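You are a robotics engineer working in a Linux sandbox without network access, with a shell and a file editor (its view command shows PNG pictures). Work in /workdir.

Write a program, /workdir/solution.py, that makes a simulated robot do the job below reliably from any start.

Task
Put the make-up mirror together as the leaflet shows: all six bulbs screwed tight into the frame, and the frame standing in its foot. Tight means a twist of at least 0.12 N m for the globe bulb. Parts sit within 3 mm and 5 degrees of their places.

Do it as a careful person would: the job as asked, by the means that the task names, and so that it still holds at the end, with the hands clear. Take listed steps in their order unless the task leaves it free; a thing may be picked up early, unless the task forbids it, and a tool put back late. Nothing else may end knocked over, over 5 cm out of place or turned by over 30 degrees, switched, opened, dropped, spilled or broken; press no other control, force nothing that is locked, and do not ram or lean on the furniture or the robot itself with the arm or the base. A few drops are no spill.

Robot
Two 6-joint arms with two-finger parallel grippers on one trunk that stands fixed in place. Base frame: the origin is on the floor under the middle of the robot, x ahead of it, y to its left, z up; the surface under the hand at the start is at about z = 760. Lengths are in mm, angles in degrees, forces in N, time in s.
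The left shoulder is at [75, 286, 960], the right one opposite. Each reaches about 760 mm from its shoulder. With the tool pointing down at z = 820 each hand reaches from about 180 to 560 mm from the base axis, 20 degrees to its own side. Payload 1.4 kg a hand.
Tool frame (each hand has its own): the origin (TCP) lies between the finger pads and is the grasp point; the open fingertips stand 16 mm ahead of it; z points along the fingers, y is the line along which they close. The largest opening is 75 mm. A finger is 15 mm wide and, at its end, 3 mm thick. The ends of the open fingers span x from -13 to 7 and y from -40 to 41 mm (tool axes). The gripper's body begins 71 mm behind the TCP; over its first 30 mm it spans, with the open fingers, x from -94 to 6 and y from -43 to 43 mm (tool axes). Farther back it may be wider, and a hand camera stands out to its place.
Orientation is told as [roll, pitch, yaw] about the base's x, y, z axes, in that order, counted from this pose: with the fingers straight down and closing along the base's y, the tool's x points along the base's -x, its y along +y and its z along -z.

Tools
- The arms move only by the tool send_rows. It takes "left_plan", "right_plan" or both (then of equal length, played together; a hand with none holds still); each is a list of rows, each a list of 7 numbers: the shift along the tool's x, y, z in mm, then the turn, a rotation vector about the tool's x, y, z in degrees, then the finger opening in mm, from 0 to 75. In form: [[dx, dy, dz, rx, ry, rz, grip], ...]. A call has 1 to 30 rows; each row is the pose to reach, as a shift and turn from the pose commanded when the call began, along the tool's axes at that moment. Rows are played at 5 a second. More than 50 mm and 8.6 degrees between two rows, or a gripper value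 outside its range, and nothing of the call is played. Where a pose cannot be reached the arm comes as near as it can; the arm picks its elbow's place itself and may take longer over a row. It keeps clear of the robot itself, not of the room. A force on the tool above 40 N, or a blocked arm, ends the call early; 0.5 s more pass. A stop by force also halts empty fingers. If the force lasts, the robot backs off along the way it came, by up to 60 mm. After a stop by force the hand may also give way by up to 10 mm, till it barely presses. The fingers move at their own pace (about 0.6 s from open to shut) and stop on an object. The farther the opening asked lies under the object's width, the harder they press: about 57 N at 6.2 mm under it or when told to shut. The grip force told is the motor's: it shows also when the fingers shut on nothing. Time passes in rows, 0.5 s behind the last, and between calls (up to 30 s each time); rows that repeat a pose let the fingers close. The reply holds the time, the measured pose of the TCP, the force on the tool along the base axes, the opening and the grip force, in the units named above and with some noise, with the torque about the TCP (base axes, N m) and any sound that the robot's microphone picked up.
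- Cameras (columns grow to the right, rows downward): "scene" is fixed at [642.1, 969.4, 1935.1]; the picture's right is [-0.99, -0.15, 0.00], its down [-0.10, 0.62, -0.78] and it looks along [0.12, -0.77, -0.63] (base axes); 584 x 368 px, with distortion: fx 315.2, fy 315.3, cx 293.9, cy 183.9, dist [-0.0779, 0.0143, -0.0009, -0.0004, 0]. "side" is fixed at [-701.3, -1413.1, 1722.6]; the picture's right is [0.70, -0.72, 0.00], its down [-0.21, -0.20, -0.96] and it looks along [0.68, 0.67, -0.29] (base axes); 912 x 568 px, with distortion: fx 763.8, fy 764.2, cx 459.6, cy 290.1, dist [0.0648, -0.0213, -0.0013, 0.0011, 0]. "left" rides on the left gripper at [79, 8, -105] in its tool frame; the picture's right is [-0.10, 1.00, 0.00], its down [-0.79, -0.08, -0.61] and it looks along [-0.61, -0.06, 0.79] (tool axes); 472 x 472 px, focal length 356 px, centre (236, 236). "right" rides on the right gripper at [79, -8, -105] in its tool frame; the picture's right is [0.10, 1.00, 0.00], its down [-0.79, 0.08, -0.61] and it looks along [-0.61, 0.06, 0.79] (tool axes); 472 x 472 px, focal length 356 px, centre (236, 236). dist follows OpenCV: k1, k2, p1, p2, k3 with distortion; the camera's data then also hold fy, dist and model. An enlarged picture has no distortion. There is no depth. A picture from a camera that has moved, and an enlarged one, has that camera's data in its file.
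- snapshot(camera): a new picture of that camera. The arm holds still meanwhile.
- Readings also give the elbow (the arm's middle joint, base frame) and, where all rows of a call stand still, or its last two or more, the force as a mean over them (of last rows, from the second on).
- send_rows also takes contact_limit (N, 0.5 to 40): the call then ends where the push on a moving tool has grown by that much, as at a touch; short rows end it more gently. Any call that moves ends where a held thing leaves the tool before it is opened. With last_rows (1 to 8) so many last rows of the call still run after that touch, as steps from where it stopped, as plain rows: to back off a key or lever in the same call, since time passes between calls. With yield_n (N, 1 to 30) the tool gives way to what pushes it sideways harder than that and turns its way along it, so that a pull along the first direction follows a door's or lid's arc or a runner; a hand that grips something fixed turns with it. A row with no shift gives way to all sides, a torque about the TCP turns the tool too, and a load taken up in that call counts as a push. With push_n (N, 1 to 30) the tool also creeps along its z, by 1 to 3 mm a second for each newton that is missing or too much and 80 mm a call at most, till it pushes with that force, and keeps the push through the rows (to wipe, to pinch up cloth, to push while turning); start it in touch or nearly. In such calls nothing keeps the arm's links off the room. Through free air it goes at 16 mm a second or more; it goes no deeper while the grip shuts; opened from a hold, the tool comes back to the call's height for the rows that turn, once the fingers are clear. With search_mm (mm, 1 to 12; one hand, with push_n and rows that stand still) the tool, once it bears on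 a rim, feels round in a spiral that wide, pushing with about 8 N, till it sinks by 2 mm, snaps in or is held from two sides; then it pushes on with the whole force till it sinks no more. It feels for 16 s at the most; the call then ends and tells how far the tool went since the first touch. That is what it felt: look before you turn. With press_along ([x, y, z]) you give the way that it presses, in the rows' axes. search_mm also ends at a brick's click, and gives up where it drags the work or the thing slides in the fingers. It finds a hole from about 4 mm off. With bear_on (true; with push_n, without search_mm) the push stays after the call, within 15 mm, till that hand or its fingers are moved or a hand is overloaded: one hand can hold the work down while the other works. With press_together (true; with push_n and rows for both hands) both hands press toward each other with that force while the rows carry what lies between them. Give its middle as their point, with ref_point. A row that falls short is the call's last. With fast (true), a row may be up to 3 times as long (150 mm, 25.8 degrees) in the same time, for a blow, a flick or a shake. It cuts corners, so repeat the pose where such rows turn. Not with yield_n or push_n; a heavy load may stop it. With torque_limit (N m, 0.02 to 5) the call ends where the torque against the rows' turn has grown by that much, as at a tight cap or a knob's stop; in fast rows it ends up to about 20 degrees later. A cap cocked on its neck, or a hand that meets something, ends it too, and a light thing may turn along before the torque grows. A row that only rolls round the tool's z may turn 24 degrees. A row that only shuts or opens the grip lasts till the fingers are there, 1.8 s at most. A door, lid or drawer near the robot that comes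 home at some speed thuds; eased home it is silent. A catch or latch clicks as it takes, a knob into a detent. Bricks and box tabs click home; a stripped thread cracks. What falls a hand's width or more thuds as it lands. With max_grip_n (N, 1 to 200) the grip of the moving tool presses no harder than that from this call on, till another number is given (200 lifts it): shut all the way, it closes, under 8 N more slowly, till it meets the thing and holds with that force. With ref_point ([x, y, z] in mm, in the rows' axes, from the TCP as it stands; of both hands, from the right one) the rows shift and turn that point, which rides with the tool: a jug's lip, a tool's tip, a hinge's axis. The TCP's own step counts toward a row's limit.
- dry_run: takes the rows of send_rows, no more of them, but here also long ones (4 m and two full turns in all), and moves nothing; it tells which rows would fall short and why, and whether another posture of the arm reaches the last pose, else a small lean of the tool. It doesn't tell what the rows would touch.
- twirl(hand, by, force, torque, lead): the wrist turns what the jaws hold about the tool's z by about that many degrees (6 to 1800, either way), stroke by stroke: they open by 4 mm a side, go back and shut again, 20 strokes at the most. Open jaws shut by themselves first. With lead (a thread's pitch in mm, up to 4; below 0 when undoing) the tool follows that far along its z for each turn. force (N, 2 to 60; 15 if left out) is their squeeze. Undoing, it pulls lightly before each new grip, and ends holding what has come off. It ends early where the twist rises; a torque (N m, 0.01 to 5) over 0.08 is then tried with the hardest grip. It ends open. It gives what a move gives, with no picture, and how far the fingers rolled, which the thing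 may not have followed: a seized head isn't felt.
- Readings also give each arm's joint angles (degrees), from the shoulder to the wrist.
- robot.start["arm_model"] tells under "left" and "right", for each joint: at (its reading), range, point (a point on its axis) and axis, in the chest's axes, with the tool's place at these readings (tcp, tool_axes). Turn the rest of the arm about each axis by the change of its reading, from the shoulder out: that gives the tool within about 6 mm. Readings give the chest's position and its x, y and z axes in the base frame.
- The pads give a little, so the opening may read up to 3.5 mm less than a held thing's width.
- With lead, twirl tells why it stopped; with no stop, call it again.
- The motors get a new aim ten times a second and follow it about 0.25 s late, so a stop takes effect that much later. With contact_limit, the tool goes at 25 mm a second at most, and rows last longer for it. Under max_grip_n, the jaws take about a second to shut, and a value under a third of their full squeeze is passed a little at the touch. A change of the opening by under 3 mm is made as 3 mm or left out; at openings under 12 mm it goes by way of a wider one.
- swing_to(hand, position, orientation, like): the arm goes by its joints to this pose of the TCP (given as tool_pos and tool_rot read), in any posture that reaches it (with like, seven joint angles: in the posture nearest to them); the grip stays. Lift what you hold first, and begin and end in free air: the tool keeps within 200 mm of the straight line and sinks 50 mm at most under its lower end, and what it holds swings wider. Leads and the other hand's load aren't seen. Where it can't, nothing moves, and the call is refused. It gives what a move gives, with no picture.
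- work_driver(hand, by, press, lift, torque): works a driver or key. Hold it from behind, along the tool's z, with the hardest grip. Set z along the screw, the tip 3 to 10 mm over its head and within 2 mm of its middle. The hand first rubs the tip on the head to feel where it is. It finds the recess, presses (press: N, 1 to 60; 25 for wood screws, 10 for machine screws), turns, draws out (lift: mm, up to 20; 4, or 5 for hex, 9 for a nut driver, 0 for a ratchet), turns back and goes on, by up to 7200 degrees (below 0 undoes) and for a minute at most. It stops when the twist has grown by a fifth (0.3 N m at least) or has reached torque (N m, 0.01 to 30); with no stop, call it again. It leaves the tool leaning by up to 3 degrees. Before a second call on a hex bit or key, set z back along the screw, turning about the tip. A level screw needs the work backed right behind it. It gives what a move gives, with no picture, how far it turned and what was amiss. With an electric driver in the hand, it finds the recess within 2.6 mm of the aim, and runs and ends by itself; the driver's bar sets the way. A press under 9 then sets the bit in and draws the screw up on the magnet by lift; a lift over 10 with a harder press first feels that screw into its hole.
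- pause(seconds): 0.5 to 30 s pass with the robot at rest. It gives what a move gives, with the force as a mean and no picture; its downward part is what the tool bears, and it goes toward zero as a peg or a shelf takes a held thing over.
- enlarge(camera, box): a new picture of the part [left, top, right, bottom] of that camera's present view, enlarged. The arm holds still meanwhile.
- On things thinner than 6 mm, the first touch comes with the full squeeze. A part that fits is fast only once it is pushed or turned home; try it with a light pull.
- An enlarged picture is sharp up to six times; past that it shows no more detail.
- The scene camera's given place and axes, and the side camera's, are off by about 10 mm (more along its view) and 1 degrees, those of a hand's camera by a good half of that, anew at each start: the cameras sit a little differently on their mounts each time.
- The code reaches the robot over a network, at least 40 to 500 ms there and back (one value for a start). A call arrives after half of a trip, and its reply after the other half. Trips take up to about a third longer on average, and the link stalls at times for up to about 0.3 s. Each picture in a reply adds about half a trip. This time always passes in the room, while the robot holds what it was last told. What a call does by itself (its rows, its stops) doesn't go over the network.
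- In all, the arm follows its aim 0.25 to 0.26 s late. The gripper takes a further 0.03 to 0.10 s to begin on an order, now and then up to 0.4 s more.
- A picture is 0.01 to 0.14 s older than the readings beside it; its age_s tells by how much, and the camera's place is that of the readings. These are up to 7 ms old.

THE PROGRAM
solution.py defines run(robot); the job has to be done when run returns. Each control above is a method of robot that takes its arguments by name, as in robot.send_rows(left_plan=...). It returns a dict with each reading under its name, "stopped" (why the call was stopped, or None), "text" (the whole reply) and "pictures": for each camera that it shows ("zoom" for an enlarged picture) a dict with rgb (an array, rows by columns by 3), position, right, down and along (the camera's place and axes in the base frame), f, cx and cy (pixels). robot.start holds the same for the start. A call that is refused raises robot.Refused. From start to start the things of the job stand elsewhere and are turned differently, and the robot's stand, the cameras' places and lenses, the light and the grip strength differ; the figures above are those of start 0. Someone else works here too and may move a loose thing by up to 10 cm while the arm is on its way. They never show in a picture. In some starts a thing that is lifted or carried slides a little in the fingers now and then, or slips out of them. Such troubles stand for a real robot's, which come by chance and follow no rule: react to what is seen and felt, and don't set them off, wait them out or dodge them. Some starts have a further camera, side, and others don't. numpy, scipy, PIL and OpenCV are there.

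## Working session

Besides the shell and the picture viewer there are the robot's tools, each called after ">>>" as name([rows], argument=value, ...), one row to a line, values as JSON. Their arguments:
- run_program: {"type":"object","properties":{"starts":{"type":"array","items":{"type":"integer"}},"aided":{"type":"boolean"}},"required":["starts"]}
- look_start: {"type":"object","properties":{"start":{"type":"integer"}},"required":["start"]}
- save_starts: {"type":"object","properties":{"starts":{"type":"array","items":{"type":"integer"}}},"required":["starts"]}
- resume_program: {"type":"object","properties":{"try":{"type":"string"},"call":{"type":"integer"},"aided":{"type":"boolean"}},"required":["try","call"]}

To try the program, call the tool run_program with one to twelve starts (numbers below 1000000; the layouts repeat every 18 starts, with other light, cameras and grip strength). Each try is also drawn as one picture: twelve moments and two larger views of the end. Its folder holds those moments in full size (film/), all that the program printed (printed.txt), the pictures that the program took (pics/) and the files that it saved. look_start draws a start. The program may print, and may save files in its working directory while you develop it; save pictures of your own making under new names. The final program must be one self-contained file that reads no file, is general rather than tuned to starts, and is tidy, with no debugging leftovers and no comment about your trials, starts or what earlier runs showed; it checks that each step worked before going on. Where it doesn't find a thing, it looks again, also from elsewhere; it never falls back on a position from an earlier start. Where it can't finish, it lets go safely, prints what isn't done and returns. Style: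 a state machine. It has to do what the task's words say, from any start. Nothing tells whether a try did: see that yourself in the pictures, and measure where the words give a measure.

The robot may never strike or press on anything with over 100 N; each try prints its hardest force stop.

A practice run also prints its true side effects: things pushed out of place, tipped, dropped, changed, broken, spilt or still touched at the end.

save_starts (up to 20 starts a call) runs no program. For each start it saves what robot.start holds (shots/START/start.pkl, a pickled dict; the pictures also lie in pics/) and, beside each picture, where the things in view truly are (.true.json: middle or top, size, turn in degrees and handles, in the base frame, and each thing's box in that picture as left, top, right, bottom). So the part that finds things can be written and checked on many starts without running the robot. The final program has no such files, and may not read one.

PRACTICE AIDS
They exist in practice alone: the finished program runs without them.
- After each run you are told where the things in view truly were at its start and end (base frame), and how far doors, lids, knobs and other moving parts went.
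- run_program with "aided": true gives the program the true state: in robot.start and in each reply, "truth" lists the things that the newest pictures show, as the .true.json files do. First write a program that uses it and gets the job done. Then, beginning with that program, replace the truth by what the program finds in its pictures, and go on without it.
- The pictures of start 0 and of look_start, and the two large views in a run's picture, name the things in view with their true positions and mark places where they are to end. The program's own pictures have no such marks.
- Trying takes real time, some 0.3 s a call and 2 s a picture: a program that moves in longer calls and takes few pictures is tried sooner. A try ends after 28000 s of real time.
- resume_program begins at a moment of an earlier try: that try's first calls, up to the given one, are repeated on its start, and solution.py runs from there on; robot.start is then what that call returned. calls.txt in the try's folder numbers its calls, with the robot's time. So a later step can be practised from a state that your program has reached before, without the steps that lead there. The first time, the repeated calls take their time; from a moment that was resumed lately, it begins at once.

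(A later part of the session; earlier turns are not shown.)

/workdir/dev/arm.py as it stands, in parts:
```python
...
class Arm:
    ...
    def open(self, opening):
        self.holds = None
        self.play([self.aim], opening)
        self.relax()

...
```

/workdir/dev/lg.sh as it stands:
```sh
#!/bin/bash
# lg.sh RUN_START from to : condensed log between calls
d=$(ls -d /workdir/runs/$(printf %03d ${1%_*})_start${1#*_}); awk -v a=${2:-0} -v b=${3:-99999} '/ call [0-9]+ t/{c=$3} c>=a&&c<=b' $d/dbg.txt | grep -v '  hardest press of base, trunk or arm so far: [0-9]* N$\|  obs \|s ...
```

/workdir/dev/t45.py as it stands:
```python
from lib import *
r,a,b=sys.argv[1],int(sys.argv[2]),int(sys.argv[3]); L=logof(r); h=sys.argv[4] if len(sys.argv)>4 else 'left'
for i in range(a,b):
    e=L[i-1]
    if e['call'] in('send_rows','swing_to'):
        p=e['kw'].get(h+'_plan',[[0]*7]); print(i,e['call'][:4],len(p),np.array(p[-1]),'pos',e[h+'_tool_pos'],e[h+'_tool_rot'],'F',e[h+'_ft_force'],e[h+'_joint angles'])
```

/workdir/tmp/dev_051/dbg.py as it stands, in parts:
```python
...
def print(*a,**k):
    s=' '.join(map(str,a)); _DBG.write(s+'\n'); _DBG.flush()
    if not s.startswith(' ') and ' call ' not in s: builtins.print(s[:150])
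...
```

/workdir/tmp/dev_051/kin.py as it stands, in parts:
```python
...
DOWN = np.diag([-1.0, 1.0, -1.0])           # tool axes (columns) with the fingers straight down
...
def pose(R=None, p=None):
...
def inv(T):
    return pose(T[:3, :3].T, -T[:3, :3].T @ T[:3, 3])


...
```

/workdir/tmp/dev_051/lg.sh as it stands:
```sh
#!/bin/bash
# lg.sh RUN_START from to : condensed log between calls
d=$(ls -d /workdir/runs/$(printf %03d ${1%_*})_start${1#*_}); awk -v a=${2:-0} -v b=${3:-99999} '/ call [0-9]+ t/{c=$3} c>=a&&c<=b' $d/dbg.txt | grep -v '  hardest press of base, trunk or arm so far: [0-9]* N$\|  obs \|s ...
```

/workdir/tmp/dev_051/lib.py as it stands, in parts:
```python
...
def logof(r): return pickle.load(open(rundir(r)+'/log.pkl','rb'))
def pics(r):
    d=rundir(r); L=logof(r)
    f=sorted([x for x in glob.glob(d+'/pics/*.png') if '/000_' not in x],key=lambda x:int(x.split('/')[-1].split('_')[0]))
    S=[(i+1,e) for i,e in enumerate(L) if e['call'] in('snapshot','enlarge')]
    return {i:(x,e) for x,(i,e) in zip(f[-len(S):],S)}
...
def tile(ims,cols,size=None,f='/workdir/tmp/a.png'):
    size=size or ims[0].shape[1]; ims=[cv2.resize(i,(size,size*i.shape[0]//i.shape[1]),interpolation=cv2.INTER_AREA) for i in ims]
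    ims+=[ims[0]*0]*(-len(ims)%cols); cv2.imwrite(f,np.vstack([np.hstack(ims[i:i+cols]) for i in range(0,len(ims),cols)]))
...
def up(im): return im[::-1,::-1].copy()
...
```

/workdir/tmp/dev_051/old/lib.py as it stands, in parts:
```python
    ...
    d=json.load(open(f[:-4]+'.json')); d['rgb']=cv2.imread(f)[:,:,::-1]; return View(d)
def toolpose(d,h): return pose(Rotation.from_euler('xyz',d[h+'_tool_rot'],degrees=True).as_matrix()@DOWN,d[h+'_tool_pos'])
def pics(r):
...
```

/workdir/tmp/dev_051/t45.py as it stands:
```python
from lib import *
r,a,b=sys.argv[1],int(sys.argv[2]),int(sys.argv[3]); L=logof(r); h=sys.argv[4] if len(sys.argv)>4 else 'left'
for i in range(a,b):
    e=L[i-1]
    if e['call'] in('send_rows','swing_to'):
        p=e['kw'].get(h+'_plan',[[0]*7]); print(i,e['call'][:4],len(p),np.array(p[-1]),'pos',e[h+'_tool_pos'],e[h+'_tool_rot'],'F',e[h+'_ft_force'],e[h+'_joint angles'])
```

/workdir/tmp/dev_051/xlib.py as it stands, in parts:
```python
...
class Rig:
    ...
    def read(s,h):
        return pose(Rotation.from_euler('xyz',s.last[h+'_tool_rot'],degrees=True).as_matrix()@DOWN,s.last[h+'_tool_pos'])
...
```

>>> run_program(starts=[53,71,51,39,40,54])

```text
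start 53: the program ran to its end; ended at 2322 s after 1173 calls; force stops 0; side effects: none; picture: runs/055_start53/film.png
truly, at the start (base frame, mm): pink mirror frame middle [365.0, -158.0, 818.0], turned 180.0 degrees; globe bulb middle [336.0, 422.0, 783.0], turned -9.0 degrees; globe bulb middle [462.0, 253.0, 783.0], turned -16.0 degrees; globe bulb middle [275.0, 104.0, 785.0], turned -1.0 degrees; globe bulb middle [258.0, 38.0, 786.0], turned -25.0 degrees; globe bulb middle [327.0, 48.0, 785.0], turned 4.0 degrees; globe bulb middle [333.0, 104.0, 785.0], turned 0.0 degrees; mirror kit board middle [365.0, 80.0, 782.0], turned -90.0 degrees; pink mirror foot middle [425.0, 80.0, 785.0], turned -90.0 degrees; mirror kit leaflet middle [593.0, 80.0, 893.0], turned -90.0 degrees
truly, at the end (base frame, mm): pink mirror frame middle [408.0, 79.0, 904.0], turned -88.0 degrees; globe bulb middle [379.0, 9.0, 996.0], turned -87.0 degrees; globe bulb middle [410.0, 303.0, 800.0], turned 60.0 degrees; globe bulb middle [371.0, 145.0, 855.0], turned 129.0 degrees; globe bulb middle [409.0, 238.0, 800.0], turned -85.0 degrees; globe bulb middle [382.0, 10.0, 926.0], turned -80.0 degrees; globe bulb middle [384.0, 10.0, 856.0], turned -82.0 degrees; pink mirror foot middle [418.0, 79.0, 785.0], turned -88.0 degrees; mirror kit leaflet middle [593.0, 80.0, 893.0], turned -90.0 degrees; mirror kit board middle [365.0, 80.0, 782.0], turned -90.0 degrees; lipstick cap middle [738.0, 106.0, 806.0], turned 174.0 degrees; lipstick cap middle [737.0, 81.0, 816.0], turned 172.0 degrees; slim lipstick cap middle [736.0, 57.0, 828.0], turned 170.0 degrees; lipstick cap middle [762.0, 103.0, 808.0], turned 169.0 degrees; lipstick cap middle [763.0,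 77.0, 814.0], turned 176.0 degrees; eye pencil middle [719.0, -18.0, 835.0], turned -89.0 degrees
move_bulb: the left arm finds no free way
start_bulb: the frame is not where it was
screw: the left hand has no room to turn the bulb
screw: the left hand has no room to turn the bulb
screw: the left hand has no room to turn the bulb
screw: the left hand has no room to turn the bulb
screw: the left hand has no room to turn the bulb
screw: the left hand has no room to turn the bulb
screw: the left hand has no room to turn the bulb
Not done: 3 bulbs are not screwed tight, and the mirror is unchecked.

start 71: the program ran to its end; ended at 3210 s after 1615 calls; force stops 0; side effects: none; picture: runs/055_start71/film.png
truly, at the start (base frame, mm): pink mirror frame middle [365.0, -158.0, 818.0], turned 180.0 degrees; globe bulb middle [336.0, 422.0, 783.0], turned -9.0 degrees; globe bulb middle [462.0, 253.0, 783.0], turned -16.0 degrees; globe bulb middle [275.0, 104.0, 785.0], turned -1.0 degrees; globe bulb middle [258.0, 38.0, 786.0], turned -25.0 degrees; globe bulb middle [327.0, 48.0, 785.0], turned 4.0 degrees; globe bulb middle [333.0, 104.0, 785.0], turned 0.0 degrees; mirror kit board middle [365.0, 80.0, 782.0], turned -90.0 degrees; pink mirror foot middle [425.0, 80.0, 785.0], turned -90.0 degrees; mirror kit leaflet middle [593.0, 80.0, 893.0], turned -90.0 degrees
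truly, at the end (base frame, mm): pink mirror frame middle [411.0, 80.0, 904.0], turned -88.0 degrees; globe bulb middle [387.0, 12.0, 856.0], turned -87.0 degrees; globe bulb middle [378.0, 147.0, 996.0], turned -87.0 degrees; globe bulb middle [381.0, 147.0, 926.0], turned -85.0 degrees; globe bulb middle [382.0, 11.0, 996.0], turned -79.0 degrees; globe bulb middle [385.0, 11.0, 926.0], turned -85.0 degrees; globe bulb middle [383.0, 147.0, 856.0], turned -89.0 degrees; mirror kit board middle [365.0, 80.0, 782.0], turned -90.0 degrees; pink mirror foot middle [422.0, 80.0, 785.0], turned -88.0 degrees; mirror kit leaflet middle [593.0, 80.0, 893.0], turned -90.0 degrees
move_bulb: the bulb is not where it should be
move_bulb: a bulb is no longer where it lay
The mirror stands in its foot, with all six bulbs tight.

start 51: the program ran to its end; ended at 2920 s after 1406 calls; force stops 0; side effects: none; picture: runs/055_start51/film.png
truly, at the start (base frame, mm): pink mirror frame middle [515.0, -258.0, 818.0], turned 180.0 degrees; globe bulb middle [413.0, 79.0, 783.0], turned 107.0 degrees; globe bulb middle [421.0, -21.0, 783.0], turned 65.0 degrees; globe bulb middle [481.0, 140.0, 800.0], turned -171.0 degrees; globe bulb middle [484.0, -53.0, 785.0], turned 53.0 degrees; globe bulb middle [421.0, 334.0, 786.0], turned 88.0 degrees; globe bulb middle [431.0, 196.0, 786.0], turned -11.0 degrees; mirror kit board middle [515.0, -20.0, 782.0], turned -90.0 degrees; pink mirror foot middle [575.0, -20.0, 785.0], turned -90.0 degrees
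truly, at the end (base frame, mm): pink mirror frame middle [563.0, -20.0, 904.0], turned -89.0 degrees; globe bulb middle [531.0, 47.0, 996.0], turned -87.0 degrees; globe bulb middle [533.0, 47.0, 926.0], turned -87.0 degrees; globe bulb middle [534.0, -89.0, 996.0], turned -85.0 degrees; globe bulb middle [536.0, -89.0, 926.0], turned -87.0 degrees; globe bulb middle [536.0, 47.0, 856.0], turned -88.0 degrees; globe bulb middle [539.0, -89.0, 856.0], turned -88.0 degrees
The mirror stands in its foot, with all six bulbs tight.

start 39: the program ran to its end; ended at 2401 s after 1337 calls; force stops 0; side effects: none; picture: runs/055_start39/film.png
truly, at the start (base frame, mm): pink mirror frame middle [515.0, -258.0, 818.0], turned 180.0 degrees; globe bulb middle [558.0, 357.0, 783.0], turned 19.0 degrees; globe bulb middle [401.0, 206.0, 782.0], turned 135.0 degrees; globe bulb middle [404.0, 143.0, 786.0], turned 98.0 degrees; globe bulb middle [397.0, 262.0, 786.0], turned -136.0 degrees; globe bulb middle [455.0, -84.0, 786.0], turned 95.0 degrees; globe bulb middle [437.0, 73.0, 786.0], turned 96.0 degrees; mirror kit board middle [515.0, -20.0, 782.0], turned -90.0 degrees; pink mirror foot middle [575.0, -20.0, 785.0], turned -90.0 degrees
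truly, at the end (base frame, mm): pink mirror frame middle [563.0, -20.0, 904.0], turned -89.0 degrees; globe bulb middle [530.0, 47.0, 996.0], turned -87.0 degrees; globe bulb middle [535.0, 47.0, 856.0], turned -87.0 degrees; globe bulb middle [538.0, -89.0, 856.0], turned 91.0 degrees; globe bulb middle [533.0, 47.0, 926.0], turned -89.0 degrees; globe bulb middle [533.0, -89.0, 996.0], turned -89.0 degrees; globe bulb middle [535.0, -89.0, 926.0], turned -89.0 degrees
fetch: a bulb is no longer where it lay
The mirror stands in its foot, with all six bulbs tight.

start 40: the program ran to its end; ended at 3356 s after 1562 calls; force stops 0; side effects: none; picture: runs/055_start40/film.png
truly, at the start (base frame, mm): pink mirror frame middle [515.0, -208.0, 818.0], turned 180.0 degrees; globe bulb middle [445.0, 398.0, 783.0], turned 57.0 degrees; globe bulb middle [574.0, 365.0, 783.0], turned 4.0 degrees; globe bulb middle [409.0, 159.0, 786.0], turned 76.0 degrees; globe bulb middle [398.0, 42.0, 786.0], turned -23.0 degrees; globe bulb middle [400.0, 295.0, 785.0], turned -78.0 degrees; globe bulb middle [618.0, 157.0, 783.0], turned -5.0 degrees; mirror kit board middle [515.0, 30.0, 782.0], turned -90.0 degrees; pink mirror foot middle [575.0, 30.0, 785.0], turned -90.0 degrees
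truly, at the end (base frame, mm): pink mirror frame middle [563.0, 30.0, 904.0], turned -90.0 degrees; globe bulb middle [536.0, 98.0, 856.0], turned -88.0 degrees; globe bulb middle [778.0, 285.0, 774.0], turned -136.0 degrees; globe bulb middle [537.0, -38.0, 856.0], turned -93.0 degrees; globe bulb middle [534.0, 98.0, 926.0], turned -89.0 degrees; globe bulb middle [535.0, -38.0, 926.0], turned -88.0 degrees; globe bulb middle [532.0, -38.0, 996.0], turned -93.0 degrees; mirror kit leaflet middle [743.0, 30.0, 893.0], turned -90.0 degrees; side hook middle [874.0, 525.0, 815.0], turned 108.0 degrees; side hook middle [901.0, 532.0, 815.0], turned 108.0 degrees; pink mirror foot middle [574.0, 30.0, 785.0], turned -90.0 degrees; shelf tray middle [1037.0, 265.0, 777.0], turned -8.0 degrees; mirror kit board middle [515.0, 30.0, 782.0], turned -90.0 degrees; side hook middle [947.0, 550.0, 811.0], turned -75.0 degrees; plastic tube middle [965.0, 536.0, 813.0], turned 106.0 degrees; lip gloss cap with its wand middle [965.0, 47.0, 806.0], turned 172.0 degrees
take_frame: the frame has slid in the fingers
take_frame: the frame has slid in the fingers
take_frame: the frame has slid in the fingers
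fetch: stopped in row 6 (left hand): the held thing left the tool; the commanded pose is now the measured one
fetch: stopped in row 7 (left hand): the held thing left the tool; the commanded pose is now the measured one
choose: there is no bulb that can be taken
choose: there is no bulb that can be taken
choose: there is no bulb that can be taken
choose: there is no bulb that can be taken
Not done: 1 bulbs are not screwed tight, and the mirror is unchecked.

start 54: the program ran to its end; ended at 2090 s after 1040 calls; force stops 0; side effects: none; picture: runs/055_start54/film.png
truly, at the start (base frame, mm): pink mirror frame middle [415.0, -308.0, 818.0], turned 180.0 degrees; globe bulb middle [417.0, 321.0, 782.0], turned 10.0 degrees; globe bulb middle [315.0, 122.0, 783.0], turned -58.0 degrees; globe bulb middle [320.0, 279.0, 785.0], turned 38.0 degrees; globe bulb middle [499.0, 134.0, 783.0], turned 52.0 degrees; globe bulb middle [381.0, -57.0, 786.0], turned 96.0 degrees; globe bulb middle [317.0, -59.0, 786.0], turned -93.0 degrees; mirror kit board middle [415.0, -70.0, 782.0], turned -90.0 degrees; pink mirror foot middle [475.0, -70.0, 785.0], turned -90.0 degrees; mirror kit leaflet middle [643.0, -70.0, 893.0], turned -90.0 degrees
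truly, at the end (base frame, mm): pink mirror frame middle [464.0, -70.0, 904.0], turned -90.0 degrees; globe bulb middle [417.0, 321.0, 782.0], turned 10.0 degrees; globe bulb middle [458.0, 89.0, 800.0], turned 32.0 degrees; globe bulb middle [389.0, 153.0, 800.0], turned 41.0 degrees; globe bulb middle [395.0, 96.0, 801.0], turned -50.0 degrees; globe bulb middle [438.0, -139.0, 856.0], turned -88.0 degrees; globe bulb middle [449.0, 145.0, 800.0], turned -13.0 degrees; mirror kit board middle [415.0, -70.0, 782.0], turned -90.0 degrees; pink mirror foot middle [475.0, -71.0, 785.0], turned -90.0 degrees; mirror kit leaflet middle [643.0, -70.0, 893.0], turned -90.0 degrees
fetch: the right camera gets no view of [ 438. -138.  856.]
fetch: the right camera gets no view of [ 433. -136.  926.]
fetch: the right camera gets no view of [ 433. -138.  926.]
fetch: the right camera gets no view of [ 432. -138.  926.]
fetch: the right camera gets no view of [ 433. -138.  926.]
fetch: the right camera gets no view of [ 433. -138.  926.]
fetch: the right camera gets no view of [ 433. -138.  926.]
fetch: the right camera gets no view of [ 433. -138.  926.]
fetch: the right camera gets no view of [ 433. -138.  926.]
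Not done: 5 bulbs are not screwed tight, and the mirror is unchecked.
```

```bash
cd /workdir/dev; ./lg.sh 55_40 150 9999 170 | grep -v 'stroke\|^[0-9. na]*$\| bulb \[\|tongue \[\|shift\|lined\|stays\|^try_\|^screw\|^tighten\|^start_b' | cut -c1-200 | tail -100
```

```text
  #180 put (35,295,33 -40/-16) tilt 1
move_bulb call 180 t 452.1 cpu 94
  #184 left again (35,296,28 -42/-14) (34,295,30 -42/-14)
  #194 picked [-2.16 -0.19 12.1 ] meant [-2.  0. 11.] open 33.3 z [ 0.  0. -1.] axis [-0.92  0.3   0.24]
  #207 left again (35,295,33 -10/-16) (34,295,30 -9/-16)
  #207 put (35,295,33 -10/-16) tilt 19
take_frame call 207 t 517.9 cpu 105
  #223 frame 22.3
take_frame: the frame has slid in the fingers
recover call 223 t 553.1 cpu 107
  #227 frame 22.3
  #228 frame 22.3
  #230 frame 22.3
  #232 frame 22.3
survey call 236 t 577.0 cpu 108
  #273 scan (-34,230,33 -10/-14) (-37,296,32 -10/-16) (36,295,33 -9/-15) (-35,164,32 -7/-15) (-69,366,16 98/-19) (35,231,32 -7/-15)
take_frame call 273 t 684.7 cpu 134
  #289 frame 22.3
  #291 frame 22.3
take_frame: the frame has slid in the fingers
recover call 291 t 725.1 cpu 136
  #294 frame 22.3
  #296 frame 22.3
  #297 frame 22.3
  #299 frame 22.3
  #301 frame 22.3
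survey call 305 t 750.0 cpu 137
  #344 scan (36,296,36 -8/-14) (-37,296,32 -11/-16) (-68,369,18 98/-18) (-35,166,31 -7/-15) (-34,230,33 -10/-15) (36,230,32 -7/-14)
take_frame call 344 t 859.4 cpu 159
  #360 frame 22.3
  #362 frame 22.3
take_frame: the frame has slid in the fingers
recover call 362 t 898.0 cpu 161
  #365 frame 22.3
  #367 frame 22.3
  #368 frame 22.3
  #370 frame 22.3
  #372 frame 22.3
survey call 376 t 923.1 cpu 163
  #417 scan (-38,297,35 -10/-17) (36,230,32 -7/-16) (-34,230,33 -10/-15) (36,295,32 -8/-15) (-70,368,17 98/-19) (-36,166,33 -7/-15)
take_frame call 417 t 1038.5 cpu 189
  #433 frame 22.3
  #435 frame 22.3
  #438 frame 22.3
stand_frame call 438 t 1087.7 cpu 191
  #470 standing [ 0.12 -1.17  0.42 -2.92 -0.85 -0.04]
fetch call 470 t 1148.7 cpu 194
  #474 left again (-39,295,35 -10/-17) (-36,296,32 -10/-16)
  #484 picked [-5.22  0.    8.22] meant [-3. -0.  7.] open 31.9 z [ 0.71 -0.13 -0.69] axis [-0.47 -0.    0.88]
  #486 watch 1 [76.22 -6.7 ] 333 (-70, 15)
fetch call 681 t 1562.9 cpu 210
  #686 left again (-37,165,33 -7/-15) (-35,165,33 -8/-13)
  #696 picked [-0.67  0.02  5.69] meant [-3. -0.  7.] open 32.1 z [ 0.75 -0.11 -0.65] axis [-0.47 -0.    0.88]
  #698 watch 3 [65.62 -7.07] 378 (-70, 15)
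fetch call 851 t 1910.3 cpu 229
  #856 left again (-36,229,33 -10/-15) (-34,231,32 -11/-15)
  #865 picked [ 0.74 -0.    6.24] meant [-3. -0.  7.] open 32.1 z [ 0.72 -0.14 -0.68] axis [-0.47 -0.    0.88]
  #867 watch 5 [65.99 -7.07] 380 (-70, 15)
fetch call 1007 t 2228.0 cpu 243
  #1012 left again (-72,367,18 98/-19) (-70,367,18 98/-19)
  #1020 picked [-3.82  0.07  5.38] meant [-3.  0.  7.] open 32.1 z [-0.09  0.63 -0.78] axis [-0.53  0.    0.85]
  #1022 watch 0 [66.01 -7.08] 378 (-65, 20)
fetch call 1209 t 2631.6 cpu 261
  #1214 left again (34,294,32 -8/-15) (35,296,32 -10/-15)
  #1223 picked [-2.44 -0.01  5.89] meant [-3. -0.  7.] open 31.9 z [ 0.72 -0.12 -0.69] axis [-0.47 -0.    0.88]
  #1225 watch 2 [66.41 -6.72] 376 (-70, 15)
fetch call 1407 t 3019.8 cpu 279
  #1412 left again (34,230,32 -7/-16) (38,232,30 -8/-15)
  # 1420 send_rows STOP stopped in row 6 (left hand): the held thing left the tool; the commanded pose is now the measured one
fetch: stopped in row 6 (left hand): the held thing left the tool; the commanded pose is now the measured one
recover call 1420 t 3053.8 cpu 282
survey call 1424 t 3058.5 cpu 282
  #1431 standing [ 0.03 -2.15  0.1  -5.94  0.28  0.11]
  #1445 scan (48,259,37 -57/-19)
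fetch call 1445 t 3104.4 cpu 290
  #1449 left again (48,259,37 -57/-19) (50,262,34 -57/-18)
  # 1458 send_rows STOP stopped in row 7 (left hand): the held thing left the tool; the commanded pose is now the measured one
fetch: stopped in row 7 (left hand): the held thing left the tool; the commanded pose is now the measured one
recover call 1458 t 3135.8 cpu 293
survey call 1462 t 3140.8 cpu 293
  #1469 standing [-0.05 -2.28 -0.12 -6.38  0.09  0.81]
  #1481 scan (272,253,10 144/-21)
choose: there is no bulb that can be taken
recover call 1481 t 3183.7 cpu 302
survey call 1485 t 3190.6 cpu 302
  #1492 standing [-0.11 -2.52 -0.07 -7.08  0.42  1.01]
  #1508 scan (271,260,11 146/-20)
choose: there is no bulb that can be taken
recover call 1508 t 3243.3 cpu 311
survey call 1512 t 3249.9 cpu 311
  #1519 standing [-0.05 -2.32 -0.16 -6.15  0.3   0.76]
  #1531 scan (271,253,9 144/-21)
choose: there is no bulb that can be taken
recover call 1531 t 3293.1 cpu 319
survey call 1535 t 3300.2 cpu 319
  #1542 standing [-0.04 -2.31 -0.25 -6.68  0.31  1.  ]
  #1554 scan (273,253,8 145/-20)
choose: there is no bulb that can be taken
give_up call 1554 t 3343.8 cpu 328
Not done: 1 bulbs are not screwed tight, and the mirror is unchecked.
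```

View /workdir/runs/055_start40/film.png

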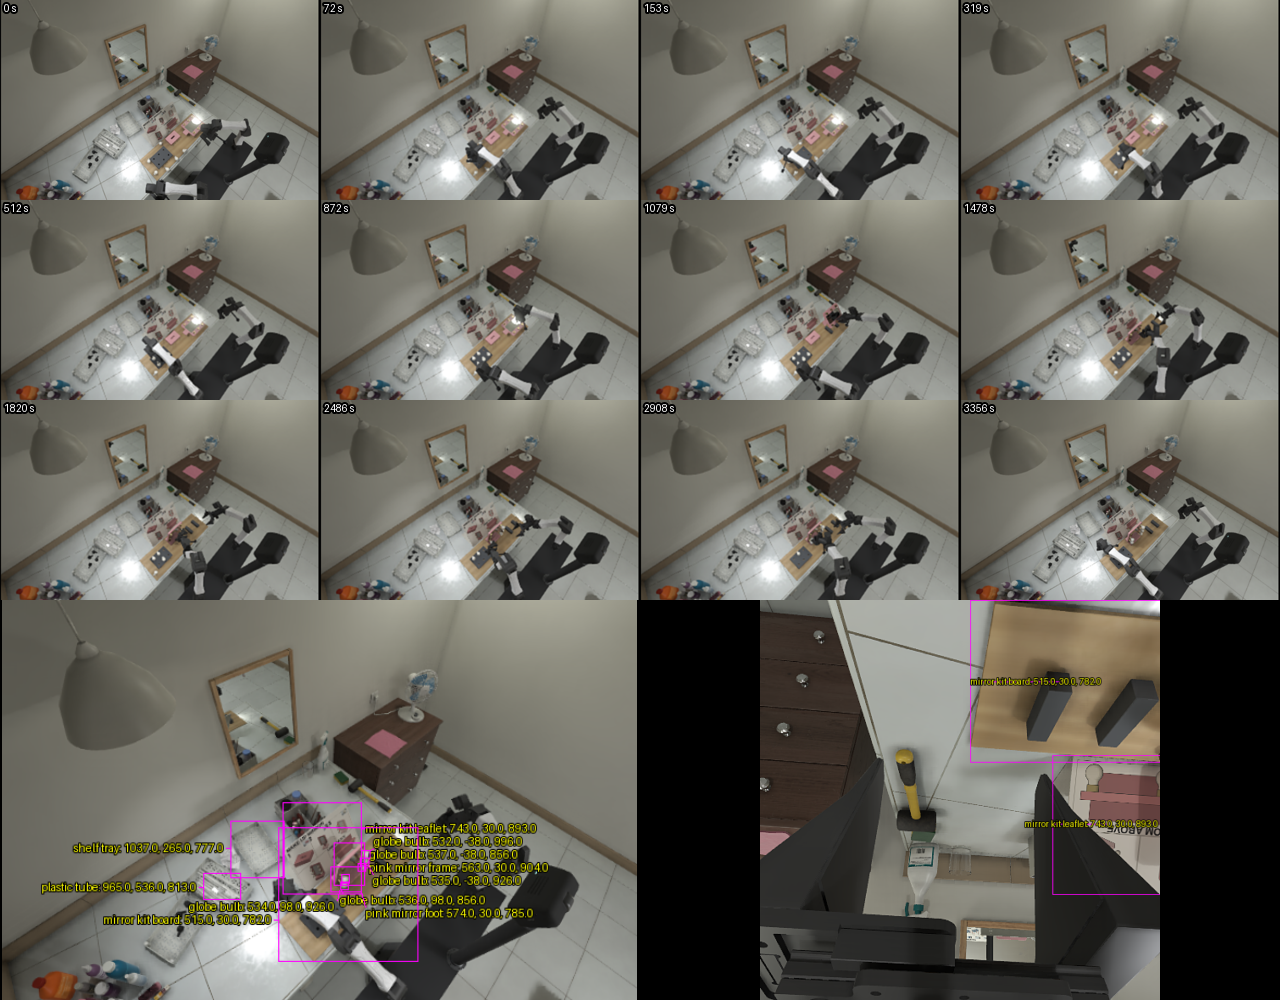

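```bash
cd /workdir/dev; grep 'frame hold' ../runs/055_start40/dbg.txt; python3 - <<'E'
from lib import *
L=logof('55_40')
for a,b in((1216,1224),(1413,1422),(1450,1460)):
  for i in range(a,b):
    e=L[i-1]; p=e['kw'].get('left_plan',[[0]*7]); print(i,e['call'][:4],len(p),np.array(p[-1]),e['left_tool_pos'],'F',e['left_ft_force'],e['left_opening'],e['left_grasp_force'],e['time_s'])
  print()
for i in (219,220,221,222,223,285,286,287,288,289,290,291,429,430,431,432):
    e=L[i-1]; print(i,e['call'][:4],e['right_opening'],e['right_grasp_force'],e['time_s'])
E
python3 - <<'E'
import sys; sys.path.insert(0,'/workdir/dev')
from lib import *
P=pics('55_40'); ks=[k for k in P if 1409<=k<=1420 or 1446<=k<=1458]; print(ks)
tile([up(cv2.imread(P[k][0])) for k in ks],4,440)
E
```

```text
  #223 frame hold [-1.52 -3.08 -0.98  6.59 -0.17  0.82] 22.3
  #227 frame hold [-1.51 -3.4  -1.1   6.83 -0.09  0.73] 22.3
  #228 frame hold [-1.53 -3.29 -0.99  6.85 -0.16  0.73] 22.3
  #230 frame hold [-1.61 -3.08 -1.08  6.57 -0.14  0.69] 22.3
  #232 frame hold [-1.55 -3.16 -1.06  6.57 -0.18  0.69] 22.3
  #289 frame hold [-0.9  -1.89 -0.49  4.69 -0.03  0.86] 22.3
  #291 frame hold [-1.02 -1.57  0.15  5.54 -0.12  1.83] 22.3
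  #294 frame hold [-0.98 -1.65  0.13  5.62 -0.14  1.79] 22.3
  #296 frame hold [-0.84 -2.13 -0.55  4.74 -0.07  0.8 ] 22.3
  #297 frame hold [-0.95 -1.96 -0.59  4.62 -0.04  0.8 ] 22.3
  #299 frame hold [-0.89 -2.02 -0.53  4.68 -0.11  0.86] 22.3
  #301 frame hold [-0.87 -2.14 -0.63  4.64 -0.09  0.83] 22.3
  #360 frame hold [-0.29 -1.61  0.07  2.23 -0.07 -0.48] 22.3
  #362 frame hold [-1.4  -2.02 -0.01  6.73 -0.14  0.76] 22.3
  #365 frame hold [-1.38 -1.99 -0.05  6.48 -0.13  0.63] 22.3
  #367 frame hold [-1.08 -2.52 -0.72  5.39 -0.14 -0.33] 22.3
  #368 frame hold [-1.09 -2.68 -0.73  5.57 -0.16 -0.38] 22.3
  #370 frame hold [-1.08 -2.35 -0.76  5.06 -0.19 -0.15] 22.3
  #372 frame hold [-1.16 -2.8  -0.85  5.6  -0.16 -0.44] 22.3
  #433 frame hold [ 0.06 -1.4   0.02  2.31 -0.02 -0.21] 22.3
  #435 frame hold [-0.2  -0.81  0.75  3.52  0.05  1.06] 22.3
  #438 frame hold [-4.23 -0.28 -0.25  2.49  0.01 -0.98] 22.3
1216 snap 1 [0 0 0 0 0 0 0] [503.9, 331.1, 851.3] F [5.1, 0.0, 0.6] 45.4 0.1 2652.6
1217 send 8 [ 1.96 -3.18 46.03  0.58 -0.17  0.46 41.  ] [534.4, 325.1, 825.4] F [-3.7, 1.0, 2.1] 42.4 0.0 2656.0
1218 snap 1 [0 0 0 0 0 0 0] [534.4, 325.1, 825.4] F [-3.7, 1.0, 2.1] 42.4 0.0 2656.0
1219 send 8 [ 3.1  -2.9  17.34 -0.33  0.43 -0.81 41.  ] [545.2, 321.7, 813.1] F [-4.0, -0.1, 0.7] 42.4 0.0 2659.2
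1220 send 5 [ 0.75 -1.24  0.56  0.02  0.19 -0.14 41.  ] [545.1, 320.4, 812.0] F [-4.4, 0.5, 2.2] 42.4 0.1 2661.2
1221 send 1 [0. 0. 0. 0. 0. 0. 0.] [545.8, 320.0, 812.1] F [-2.3, 0.2, 1.1] 31.9 14.9 2663.1
1222 send 7 [-42.73   4.06 -37.73   0.45  -0.47   0.2    0.  ] [545.3, 320.3, 855.8] F [0.0, 0.9, -3.1] 31.9 15.7 2665.5
1223 snap 1 [0 0 0 0 0 0 0] [545.3, 320.3, 855.8] F [0.0, 0.9, -3.1] 31.9 15.7 2665.5

1413 send 15 [ 10.07  41.73  38.77  32.81 -25.83  50.71  46.  ] [507.3, 262.5, 852.0] F [4.3, -1.7, -1.7] 45.4 0.1 3040.2
1414 snap 1 [0 0 0 0 0 0 0] [507.3, 262.5, 852.0] F [4.3, -1.7, -1.7] 45.4 0.1 3040.2
1415 send 7 [ 4.72 -0.38 43.41  0.75  0.22  0.5  41.  ] [534.8, 259.3, 826.1] F [-0.7, 0.0, 0.1] 42.4 0.0 3043.4
1416 snap 1 [0 0 0 0 0 0 0] [534.8, 259.3, 826.1] F [-0.7, 0.0, 0.1] 42.4 0.0 3043.4
1417 send 8 [ 2.52 -3.7  17.65 -0.58  0.58 -0.14 41.  ] [543.6, 256.8, 811.4] F [-4.0, 2.4, 1.4] 42.4 0.0 3046.8
1418 send 5 [-1.85 -0.89  0.68  0.08 -0.14 -0.27 41.  ] [546.7, 255.1, 812.4] F [-3.9, 1.4, 1.5] 42.4 0.0 3048.7
1419 send 1 [0. 0. 0. 0. 0. 0. 0.] [548.4, 253.8, 813.9] F [-2.4, 1.3, 2.0] 32.2 9.4 3050.5
1420 send 7 [-41.32   4.9  -38.04  -0.27  -0.2   -0.22   0.  ] [542.7, 256.1, 857.8] F [0.8, -0.1, -0.5] 0.0 16.5 3053.8
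1421 send 1 [ 0.  0.  0.  0.  0.  0. 46.] [542.8, 255.9, 857.8] F [-0.7, 0.4, -1.2] 45.4 0.1 3055.1

1450 send 19 [ -3.34  53.05  65.02  51.48 -13.08  73.55  46.  ] [543.1, 326.8, 851.8] F [-2.4, -1.1, 0.9] 45.4 0.0 3120.2
1451 snap 1 [0 0 0 0 0 0 0] [543.1, 326.8, 851.8] F [-2.4, -1.1, 0.9] 45.4 0.0 3120.2
1452 send 8 [-3.08 -3.88 42.26  0.78 -0.96 -0.02 41.  ] [555.6, 300.5, 820.7] F [-2.7, -0.1, 0.6] 42.4 0.1 3123.7
1453 snap 1 [0 0 0 0 0 0 0] [555.6, 300.5, 820.7] F [-2.7, -0.1, 0.6] 42.4 0.1 3123.7
1454 send 8 [-4.1   3.33 16.57 -0.9   0.71  0.43 41.  ] [564.1, 289.8, 812.9] F [-5.3, 0.1, 1.0] 42.4 0.1 3126.9
1455 send 5 [ 3.83 -5.27  3.01  0.43  0.15 -0.52 41.  ] [566.2, 289.2, 812.5] F [-0.4, -0.1, 1.0] 42.4 0.1 3128.9
1456 send 5 [ 0.37 -1.98  0.13  0.13  0.03 -0.27 41.  ] [560.7, 288.2, 806.7] F [1.6, 0.7, 0.7] 42.4 0.0 3130.8
1457 send 1 [0. 0. 0. 0. 0. 0. 0.] [560.6, 287.9, 806.6] F [-2.3, 0.2, 2.3] 32.4 10.9 3132.6
1458 send 7 [-45.57  10.46 -44.1   -0.82  -0.51   1.31   0.  ] [563.3, 287.0, 856.2] F [2.5, 1.2, -0.9] 10.8 0.1 3135.8
1459 send 1 [ 0.  0.  0.  0.  0.  0. 46.] [563.3, 287.2, 856.1] F [0.5, -0.2, -0.2] 45.8 0.1 3137.3

219 send 37.9 0.0 547.7
220 send 37.9 0.1 549.6
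221 send 22.3 54.9 551.0
222 send 22.3 54.6 553.1
223 snap 22.3 54.6 553.1
285 send 37.4 0.2 713.8
286 send 37.4 0.3 715.7
287 send 22.3 54.7 717.5
288 send 22.3 54.9 719.6
289 snap 22.3 54.9 719.6
290 send 22.3 55.1 725.1
291 snap 22.3 55.1 725.1
429 send 37.4 0.0 1068.0
430 send 37.4 0.1 1070.0
431 send 22.3 54.6 1071.4
432 send 22.3 55.2 1073.5
[1410, 1412, 1414, 1416, 1447, 1449, 1451, 1453]
```

View /workdir/tmp/a.png

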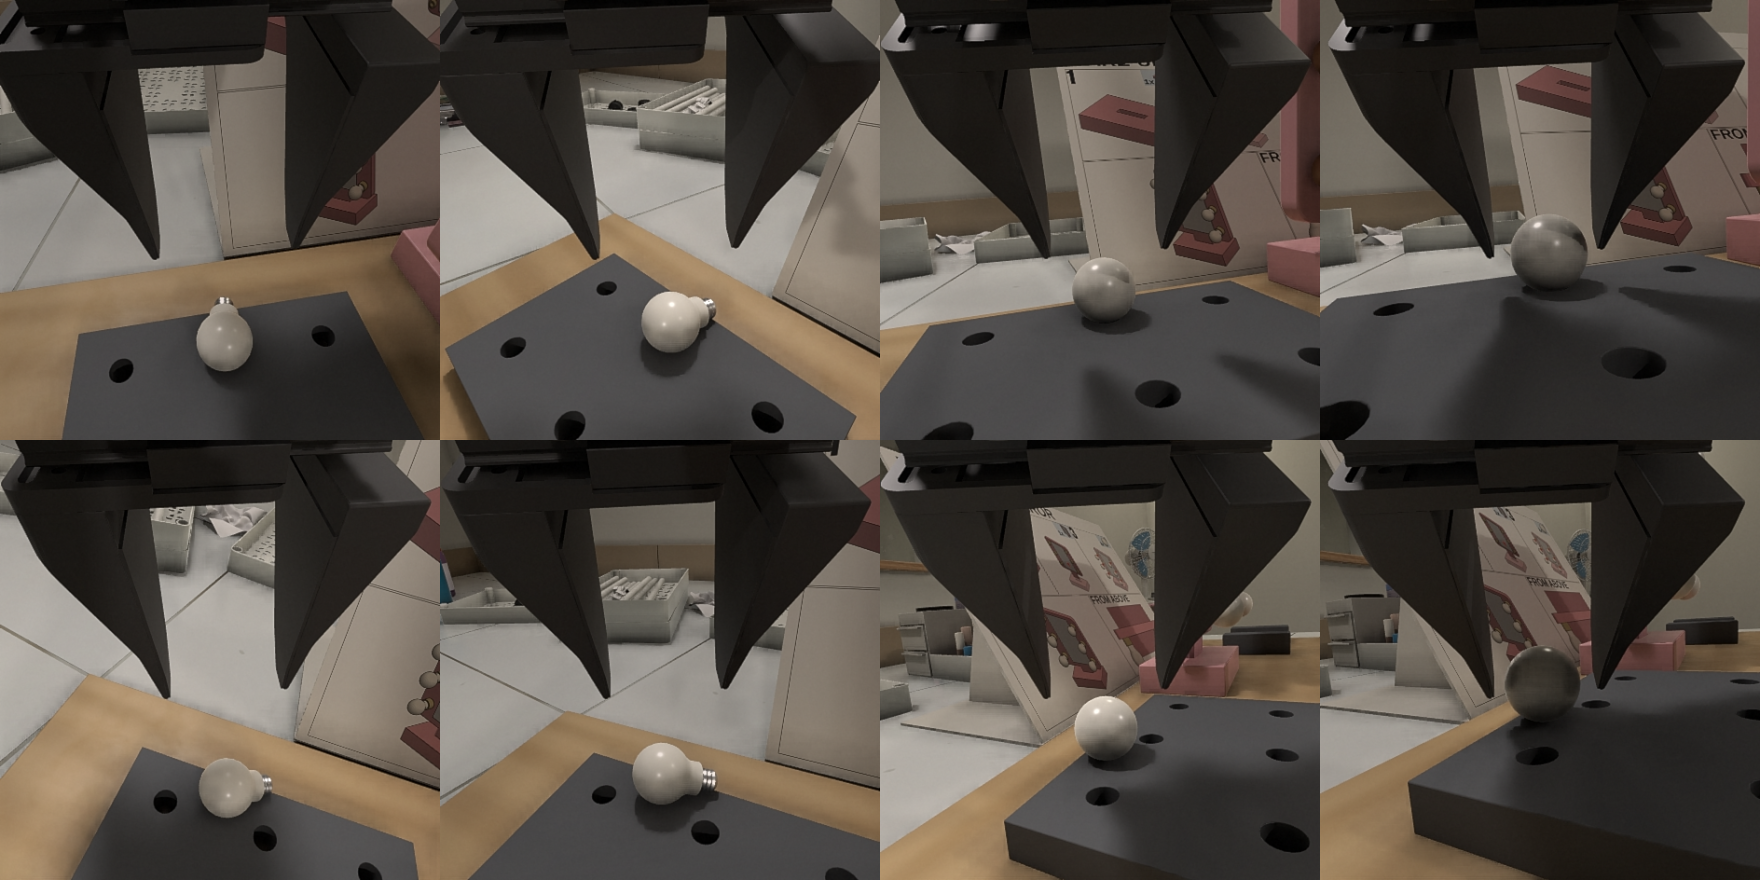

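```bash
cd /workdir/dev; grep -l 'left the tool' ../runs/0[3-5]*/dbg.txt | while read f; do echo $f; grep 'STOP.*left the tool' $f | cut -c1-90; done; cat > t52.py <<'E'
from lib import *
import re
rows=[]
for d in sorted(glob.glob('/workdir/runs/05[015]_start*')):
    r=d.split('/')[-1].replace('start',''); L=logof(r); txt=open(d+'/dbg.txt').read()
    for m in re.finditer(r'#(\d+) picked \[([^\]]*)\] meant \[([^\]]*)\]',txt):
        i=int(m[1]); e=L[i-3]; h='left' if 'left_plan' in e['kw'] else 'right'
        mv=inv(pose(Rotation.from_euler('xyz',e[h+'_tool_rot'],degrees=True).as_matrix()@DOWN))[:3,:3]@np.subtract(e[h+'_tool_pos'],L[i-4][h+'_tool_pos'])
        rows.append([*np.array(m[2].split(),float),*(np.array(m[2].split(),float)-np.array(m[3].split(),float)),e[h+'_opening'],e[h+'_grasp_force'],*mv])
R=np.array(rows); print(len(R)); print(np.percentile(R,[0,5,25,50,75,95,100],axis=0)); print(R[np.argsort(-R[:,0])[:12]])
E
python3 t52.py
```

```text
../runs/046_start25/dbg.txt
  # 1206 send_rows STOP stopped in row 17 (left hand): the held thing left the tool; the c
../runs/055_start40/dbg.txt
  # 1420 send_rows STOP stopped in row 6 (left hand): the held thing left the tool; the co
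  # 1458 send_rows STOP stopped in row 7 (left hand): the held thing left the tool; the co
230
[[-13.05  -2.47  -4.26 -11.05  -2.47 -11.26  31.8    8.9   -5.66  -2.74  -1.87]
 [ -5.52  -0.43   4.19  -3.06  -0.43  -3.08  31.9    9.6   -2.81  -1.31  -0.53]
 [ -3.89  -0.15   5.76  -1.34  -0.15  -1.48  32.    12.03  -0.61  -0.46   0.  ]
 [ -2.91  -0.05   6.73  -0.38  -0.05  -0.57  32.2   14.2   -0.08  -0.06   0.3 ]
 [ -1.83   0.04   8.16   0.58   0.04   0.7   32.6   15.2    0.36   0.33   1.07]
 [  0.8    0.2   11.75   3.39   0.2    2.86  33.1   16.45   1.21   1.57   2.56]
 [  7.2    2.79  17.     9.2    2.79   6.32  33.4   17.5    2.21   6.02   4.72]]
[[  7.2   -0.26  14.1    9.2   -0.26   3.1   33.    10.1    1.81  -2.74   1.55]
 [  3.44  -0.15  -0.32   6.44  -0.15  -7.32  32.1   15.8    0.27   0.3   -1.03]
 [  3.19   0.42   5.76   5.19   0.42  -5.24  32.1   15.3    0.23  -0.02   0.52]
 [  2.75   2.79  -4.26   4.75   2.79 -11.26  33.3   12.1    0.34  -0.    -0.43]
 [  2.69  -0.01   9.46   4.69  -0.01  -1.54  31.8   15.6   -4.86  -1.22   1.08]
 [  2.39  -0.01   4.93   5.39  -0.01  -2.07  32.1    9.1   -4.29  -0.04   1.53]
 [  2.32  -0.63   8.85   4.32  -0.63  -2.15  32.1   13.6   -3.84  -0.34   1.59]
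 [  1.68  -2.47   8.32   3.68  -2.47  -2.68  32.6   13.6    0.31  -0.23  -0.37]
 [  1.5   -0.04   7.34   4.5   -0.04   0.34  31.8   16.    -4.44  -0.8    0.74]
 [  1.5    0.01   9.06   3.5    0.01   2.06  33.1   15.4   -0.84  -2.18   0.85]
 [  1.15   0.03   8.44   3.15   0.03   1.44  32.3   14.1   -3.64   0.6   -0.01]
 [  0.85  -0.08   8.78   2.85  -0.08  -2.22  32.2   14.2   -2.76   0.     1.09]]
```

```bash
cd /workdir/runs; for d in 046_* 05[015]_*; do echo -n "$d: "; grep 'frame hold' $d/dbg.txt | sed 's/.*\[//; s/\].*//' | awk '{printf "%s/%s/%s ",$2,$4,$6}' | cut -c1-150; echo; done | grep -v '^$'; cd ../dev; python3 t45.py 55_40 214 223 right | cut -c1-150;  python3 t45.py 55_40 424 433 right | cut -c1-150; grep -n 'COLLAR\|MOUTH_X\|FACE_X' vis.py bulb.py | head
```

```text
046_start20: -1.66/2.06/-0.29 -1.01/3.18/0.91 -1.59/2.25/-0.22 
046_start23: -0.9/2.24/0.58 -0.45/1.86/0.79 -0.76/2.06/0.59 
046_start24: -0.84/2.07/1.02 -0.58/1.97/1.32 -1.08/2.56/1.14 
046_start25: -2.34/1.47/-0.06 -1.51/3.24/1.27 -1.14/2.63/1.12 
046_start36: -1.05/2.36/0.21 -0.11/2.26/0.95 -1.03/2.41/0.31 
046_start37: -0.68/1.42/-0.01 -0.48/1.89/0.58 -1.18/1.85/-0.21 
050_start26: -1.58/2.65/0.04 -0.18/2.57/0.91 -1.28/2.71/0.16 
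050_start27: -1.32/2.47/0.64 -0.6/2.2/1.02 -1.27/2.46/0.74 
050_start28: -1.73/2.37/-0.21 -2.08/2.8/-0.25 -1.59/2.69/-0.13 
050_start29: -0.74/1.33/-0.89 -0.83/1.24/-0.97 -0.6/2.46/-0.02 
050_start30: -1.94/2.21/-0.37 -1.59/2.39/-0.26 -1.52/1.86/-0.12 
050_start31: -1.88/2.13/-0.47 -0.95/3.09/0.63 0.33/2.26/-1.25 
051_start32: -1.28/2.45/0.5 -0.85/3.36/1.62 -1.11/2.47/0.6 
051_start33: -0.84/1.96/-0.29 -0.24/0.82/-0.78 -0.82/2.36/-0.13 
051_start34: -1.41/2.58/0.12 -1.65/2.81/0.1 -1.35/2.77/0.15 
051_start35: -1.24/2.18/0.11 0.05/1.66/0.79 -0.52/1.84/0.35 
051_start38: -0.41/2.43/0.32 -0.44/2.59/0.35 -0.44/2.73/0.43 
051_start42: -1.1/2.31/0.63 -1.01/2.19/0.68 -0.86/2.22/0.78 
055_start39: -0.63/1.96/-0.77 -0.24/1.67/-0.54 -0.9/2.32/-0.69 
055_start40: -3.08/6.59/0.82 -3.4/6.83/0.73 -3.29/6.85/0.73 -3.08/6.57/0.69 -3.16/6.57/0.69 -1.89/4.69/0.86 -1.57/5.54/1.83 -1.65/5.62/1.79 -2.13/4.74/0.8 -1.96/4.
055_start51: -1.73/2.13/-0.16 -1.76/2.2/-0.12 -1.48/2.07/-0.06 
055_start53: -2.42/2.24/-0.58 -1.27/2.85/0.49 -2.35/2.45/-0.5 
055_start54: -1.26/2.07/0.11 -0.65/3.09/1.41 -1.47/2.22/0.14 
055_start71: -2.13/2.18/0.4 -2.15/2.4/0.55 -1.69/2.48/0.41 
215 send 7 [-13.58   1.02  50.16   0.16   1.16   0.79  38.  ] pos [444.0, -231.7, 852.8] [-1.7, 17.6, -89.5] F [-0.3, 0.5, 1.9] [-3.5, 33.7, 0.0, 95.3
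217 send 7 [-7.02  1.33 19.53  0.22 -0.09 -0.05 38.  ] pos [442.5, -231.6, 832.7] [-2.4, 17.7, -89.7] F [-1.3, 0.8, 3.2] [-3.5, 36.0, 0.0, 96.8, 51.0,
218 send 5 [-0.52  2.65 -0.4  -0.46 -0.17 -0.21 38.  ] pos [447.0, -232.0, 832.4] [-1.4, 17.8, -89.5] F [0.0, 1.0, 2.3] [-3.6, 36.1, 0.0, 96.6, 50.1, 
219 send 5 [-0.15 -2.4   0.32  0.56 -0.28 -0.01 38.  ] pos [446.4, -231.8, 832.3] [-1.8, 17.8, -89.5] F [-3.4, 1.5, 0.4] [-3.5, 36.3, 0.0, 96.4, 50.5,
220 send 5 [-1.04 -0.93  3.29  0.17 -0.12 -0.03 38.  ] pos [446.7, -231.9, 832.2] [-1.7, 17.8, -89.5] F [-1.8, 0.1, 3.0] [-3.6, 36.3, 0.0, 96.4, 50.4,
221 send 1 [0. 0. 0. 0. 0. 0. 0.] pos [446.2, -231.8, 832.2] [-1.8, 17.9, -89.5] F [-0.7, 0.7, 3.6] [-3.6, 36.3, 0.0, 96.4, 50.5, 72.3, 85.2]
222 send 6 [ 17.64   0.36 -60.64  -0.98  -0.64  -0.35   0.  ] pos [435.4, -235.8, 870.4] [-5.1, 15.9, -90.4] F [-0.5, 0.4, -5.0] [-3.5, 32.8, 0.0, 92.
425 send 7 [-13.74  -1.51  48.63   0.31   0.21   0.42  38.  ] pos [442.0, -236.3, 850.8] [-2.0, 17.4, -90.4] F [-0.9, -0.3, 1.8] [-4.1, 33.4, 0.0, 96.
427 send 7 [-5.11  3.64 18.41 -0.05  0.31 -0.23 38.  ] pos [444.9, -236.5, 833.5] [-2.1, 17.5, -90.6] F [-0.1, 0.3, 1.6] [-4.2, 35.8, 0.0, 96.7, 50.8,
428 send 5 [ 0.38  0.02  1.5  -0.06  0.14 -0.37 38.  ] pos [446.5, -235.4, 832.4] [-1.6, 17.9, -90.3] F [0.5, -0.5, 3.7] [-4.2, 36.0, 0.0, 96.8, 50.1,
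429 send 5 [-0.4  -1.34  0.59  0.29 -0.2  -0.06 38.  ] pos [446.4, -234.9, 832.3] [-1.6, 17.9, -90.3] F [-0.3, -0.7, 2.6] [-4.1, 36.0, 0.0, 96.8, 50.1
430 send 5 [-0.92 -0.15  2.64  0.03 -0.09 -0.06 38.  ] pos [446.5, -235.2, 832.2] [-1.6, 17.9, -90.3] F [0.3, -0.6, 4.2] [-4.2, 36.0, 0.0, 96.9, 50.0,
431 send 1 [0. 0. 0. 0. 0. 0. 0.] pos [446.0, -235.0, 832.3] [-1.7, 18.2, -90.2] F [-0.5, 0.2, 4.8] [-4.2, 36.1, 0.0, 96.9, 50.2, 72.0, 85.2]
432 send 6 [ 17.08   1.04 -60.24  -0.9   -0.84  -0.27   0.  ] pos [434.6, -239.6, 868.5] [-5.0, 16.3, -91.1] F [-0.3, 0.6, -4.7] [-4.2, 32.6, 0.0, 93.
vis.py:253:FACE_X, MOUTH_X, TONGUE_END = -8.0, -21.0, -150.0
vis.py:254:SOCKETS = [np.array([MOUTH_X, y, z]) for z in (-70.0, 0.0, 70.0) for y in (68.0, -68.0)]
vis.py:266:        edges += prism((y, z), (11.1, 11.1), 11.1, 0, MOUTH_X, FACE_X, 'pink', -1)
vis.py:267:        edges += prism((y, z), (6.6, 6.6), 6.6, 0, MOUTH_X, MOUTH_X, 'light', -1, step=3)
```

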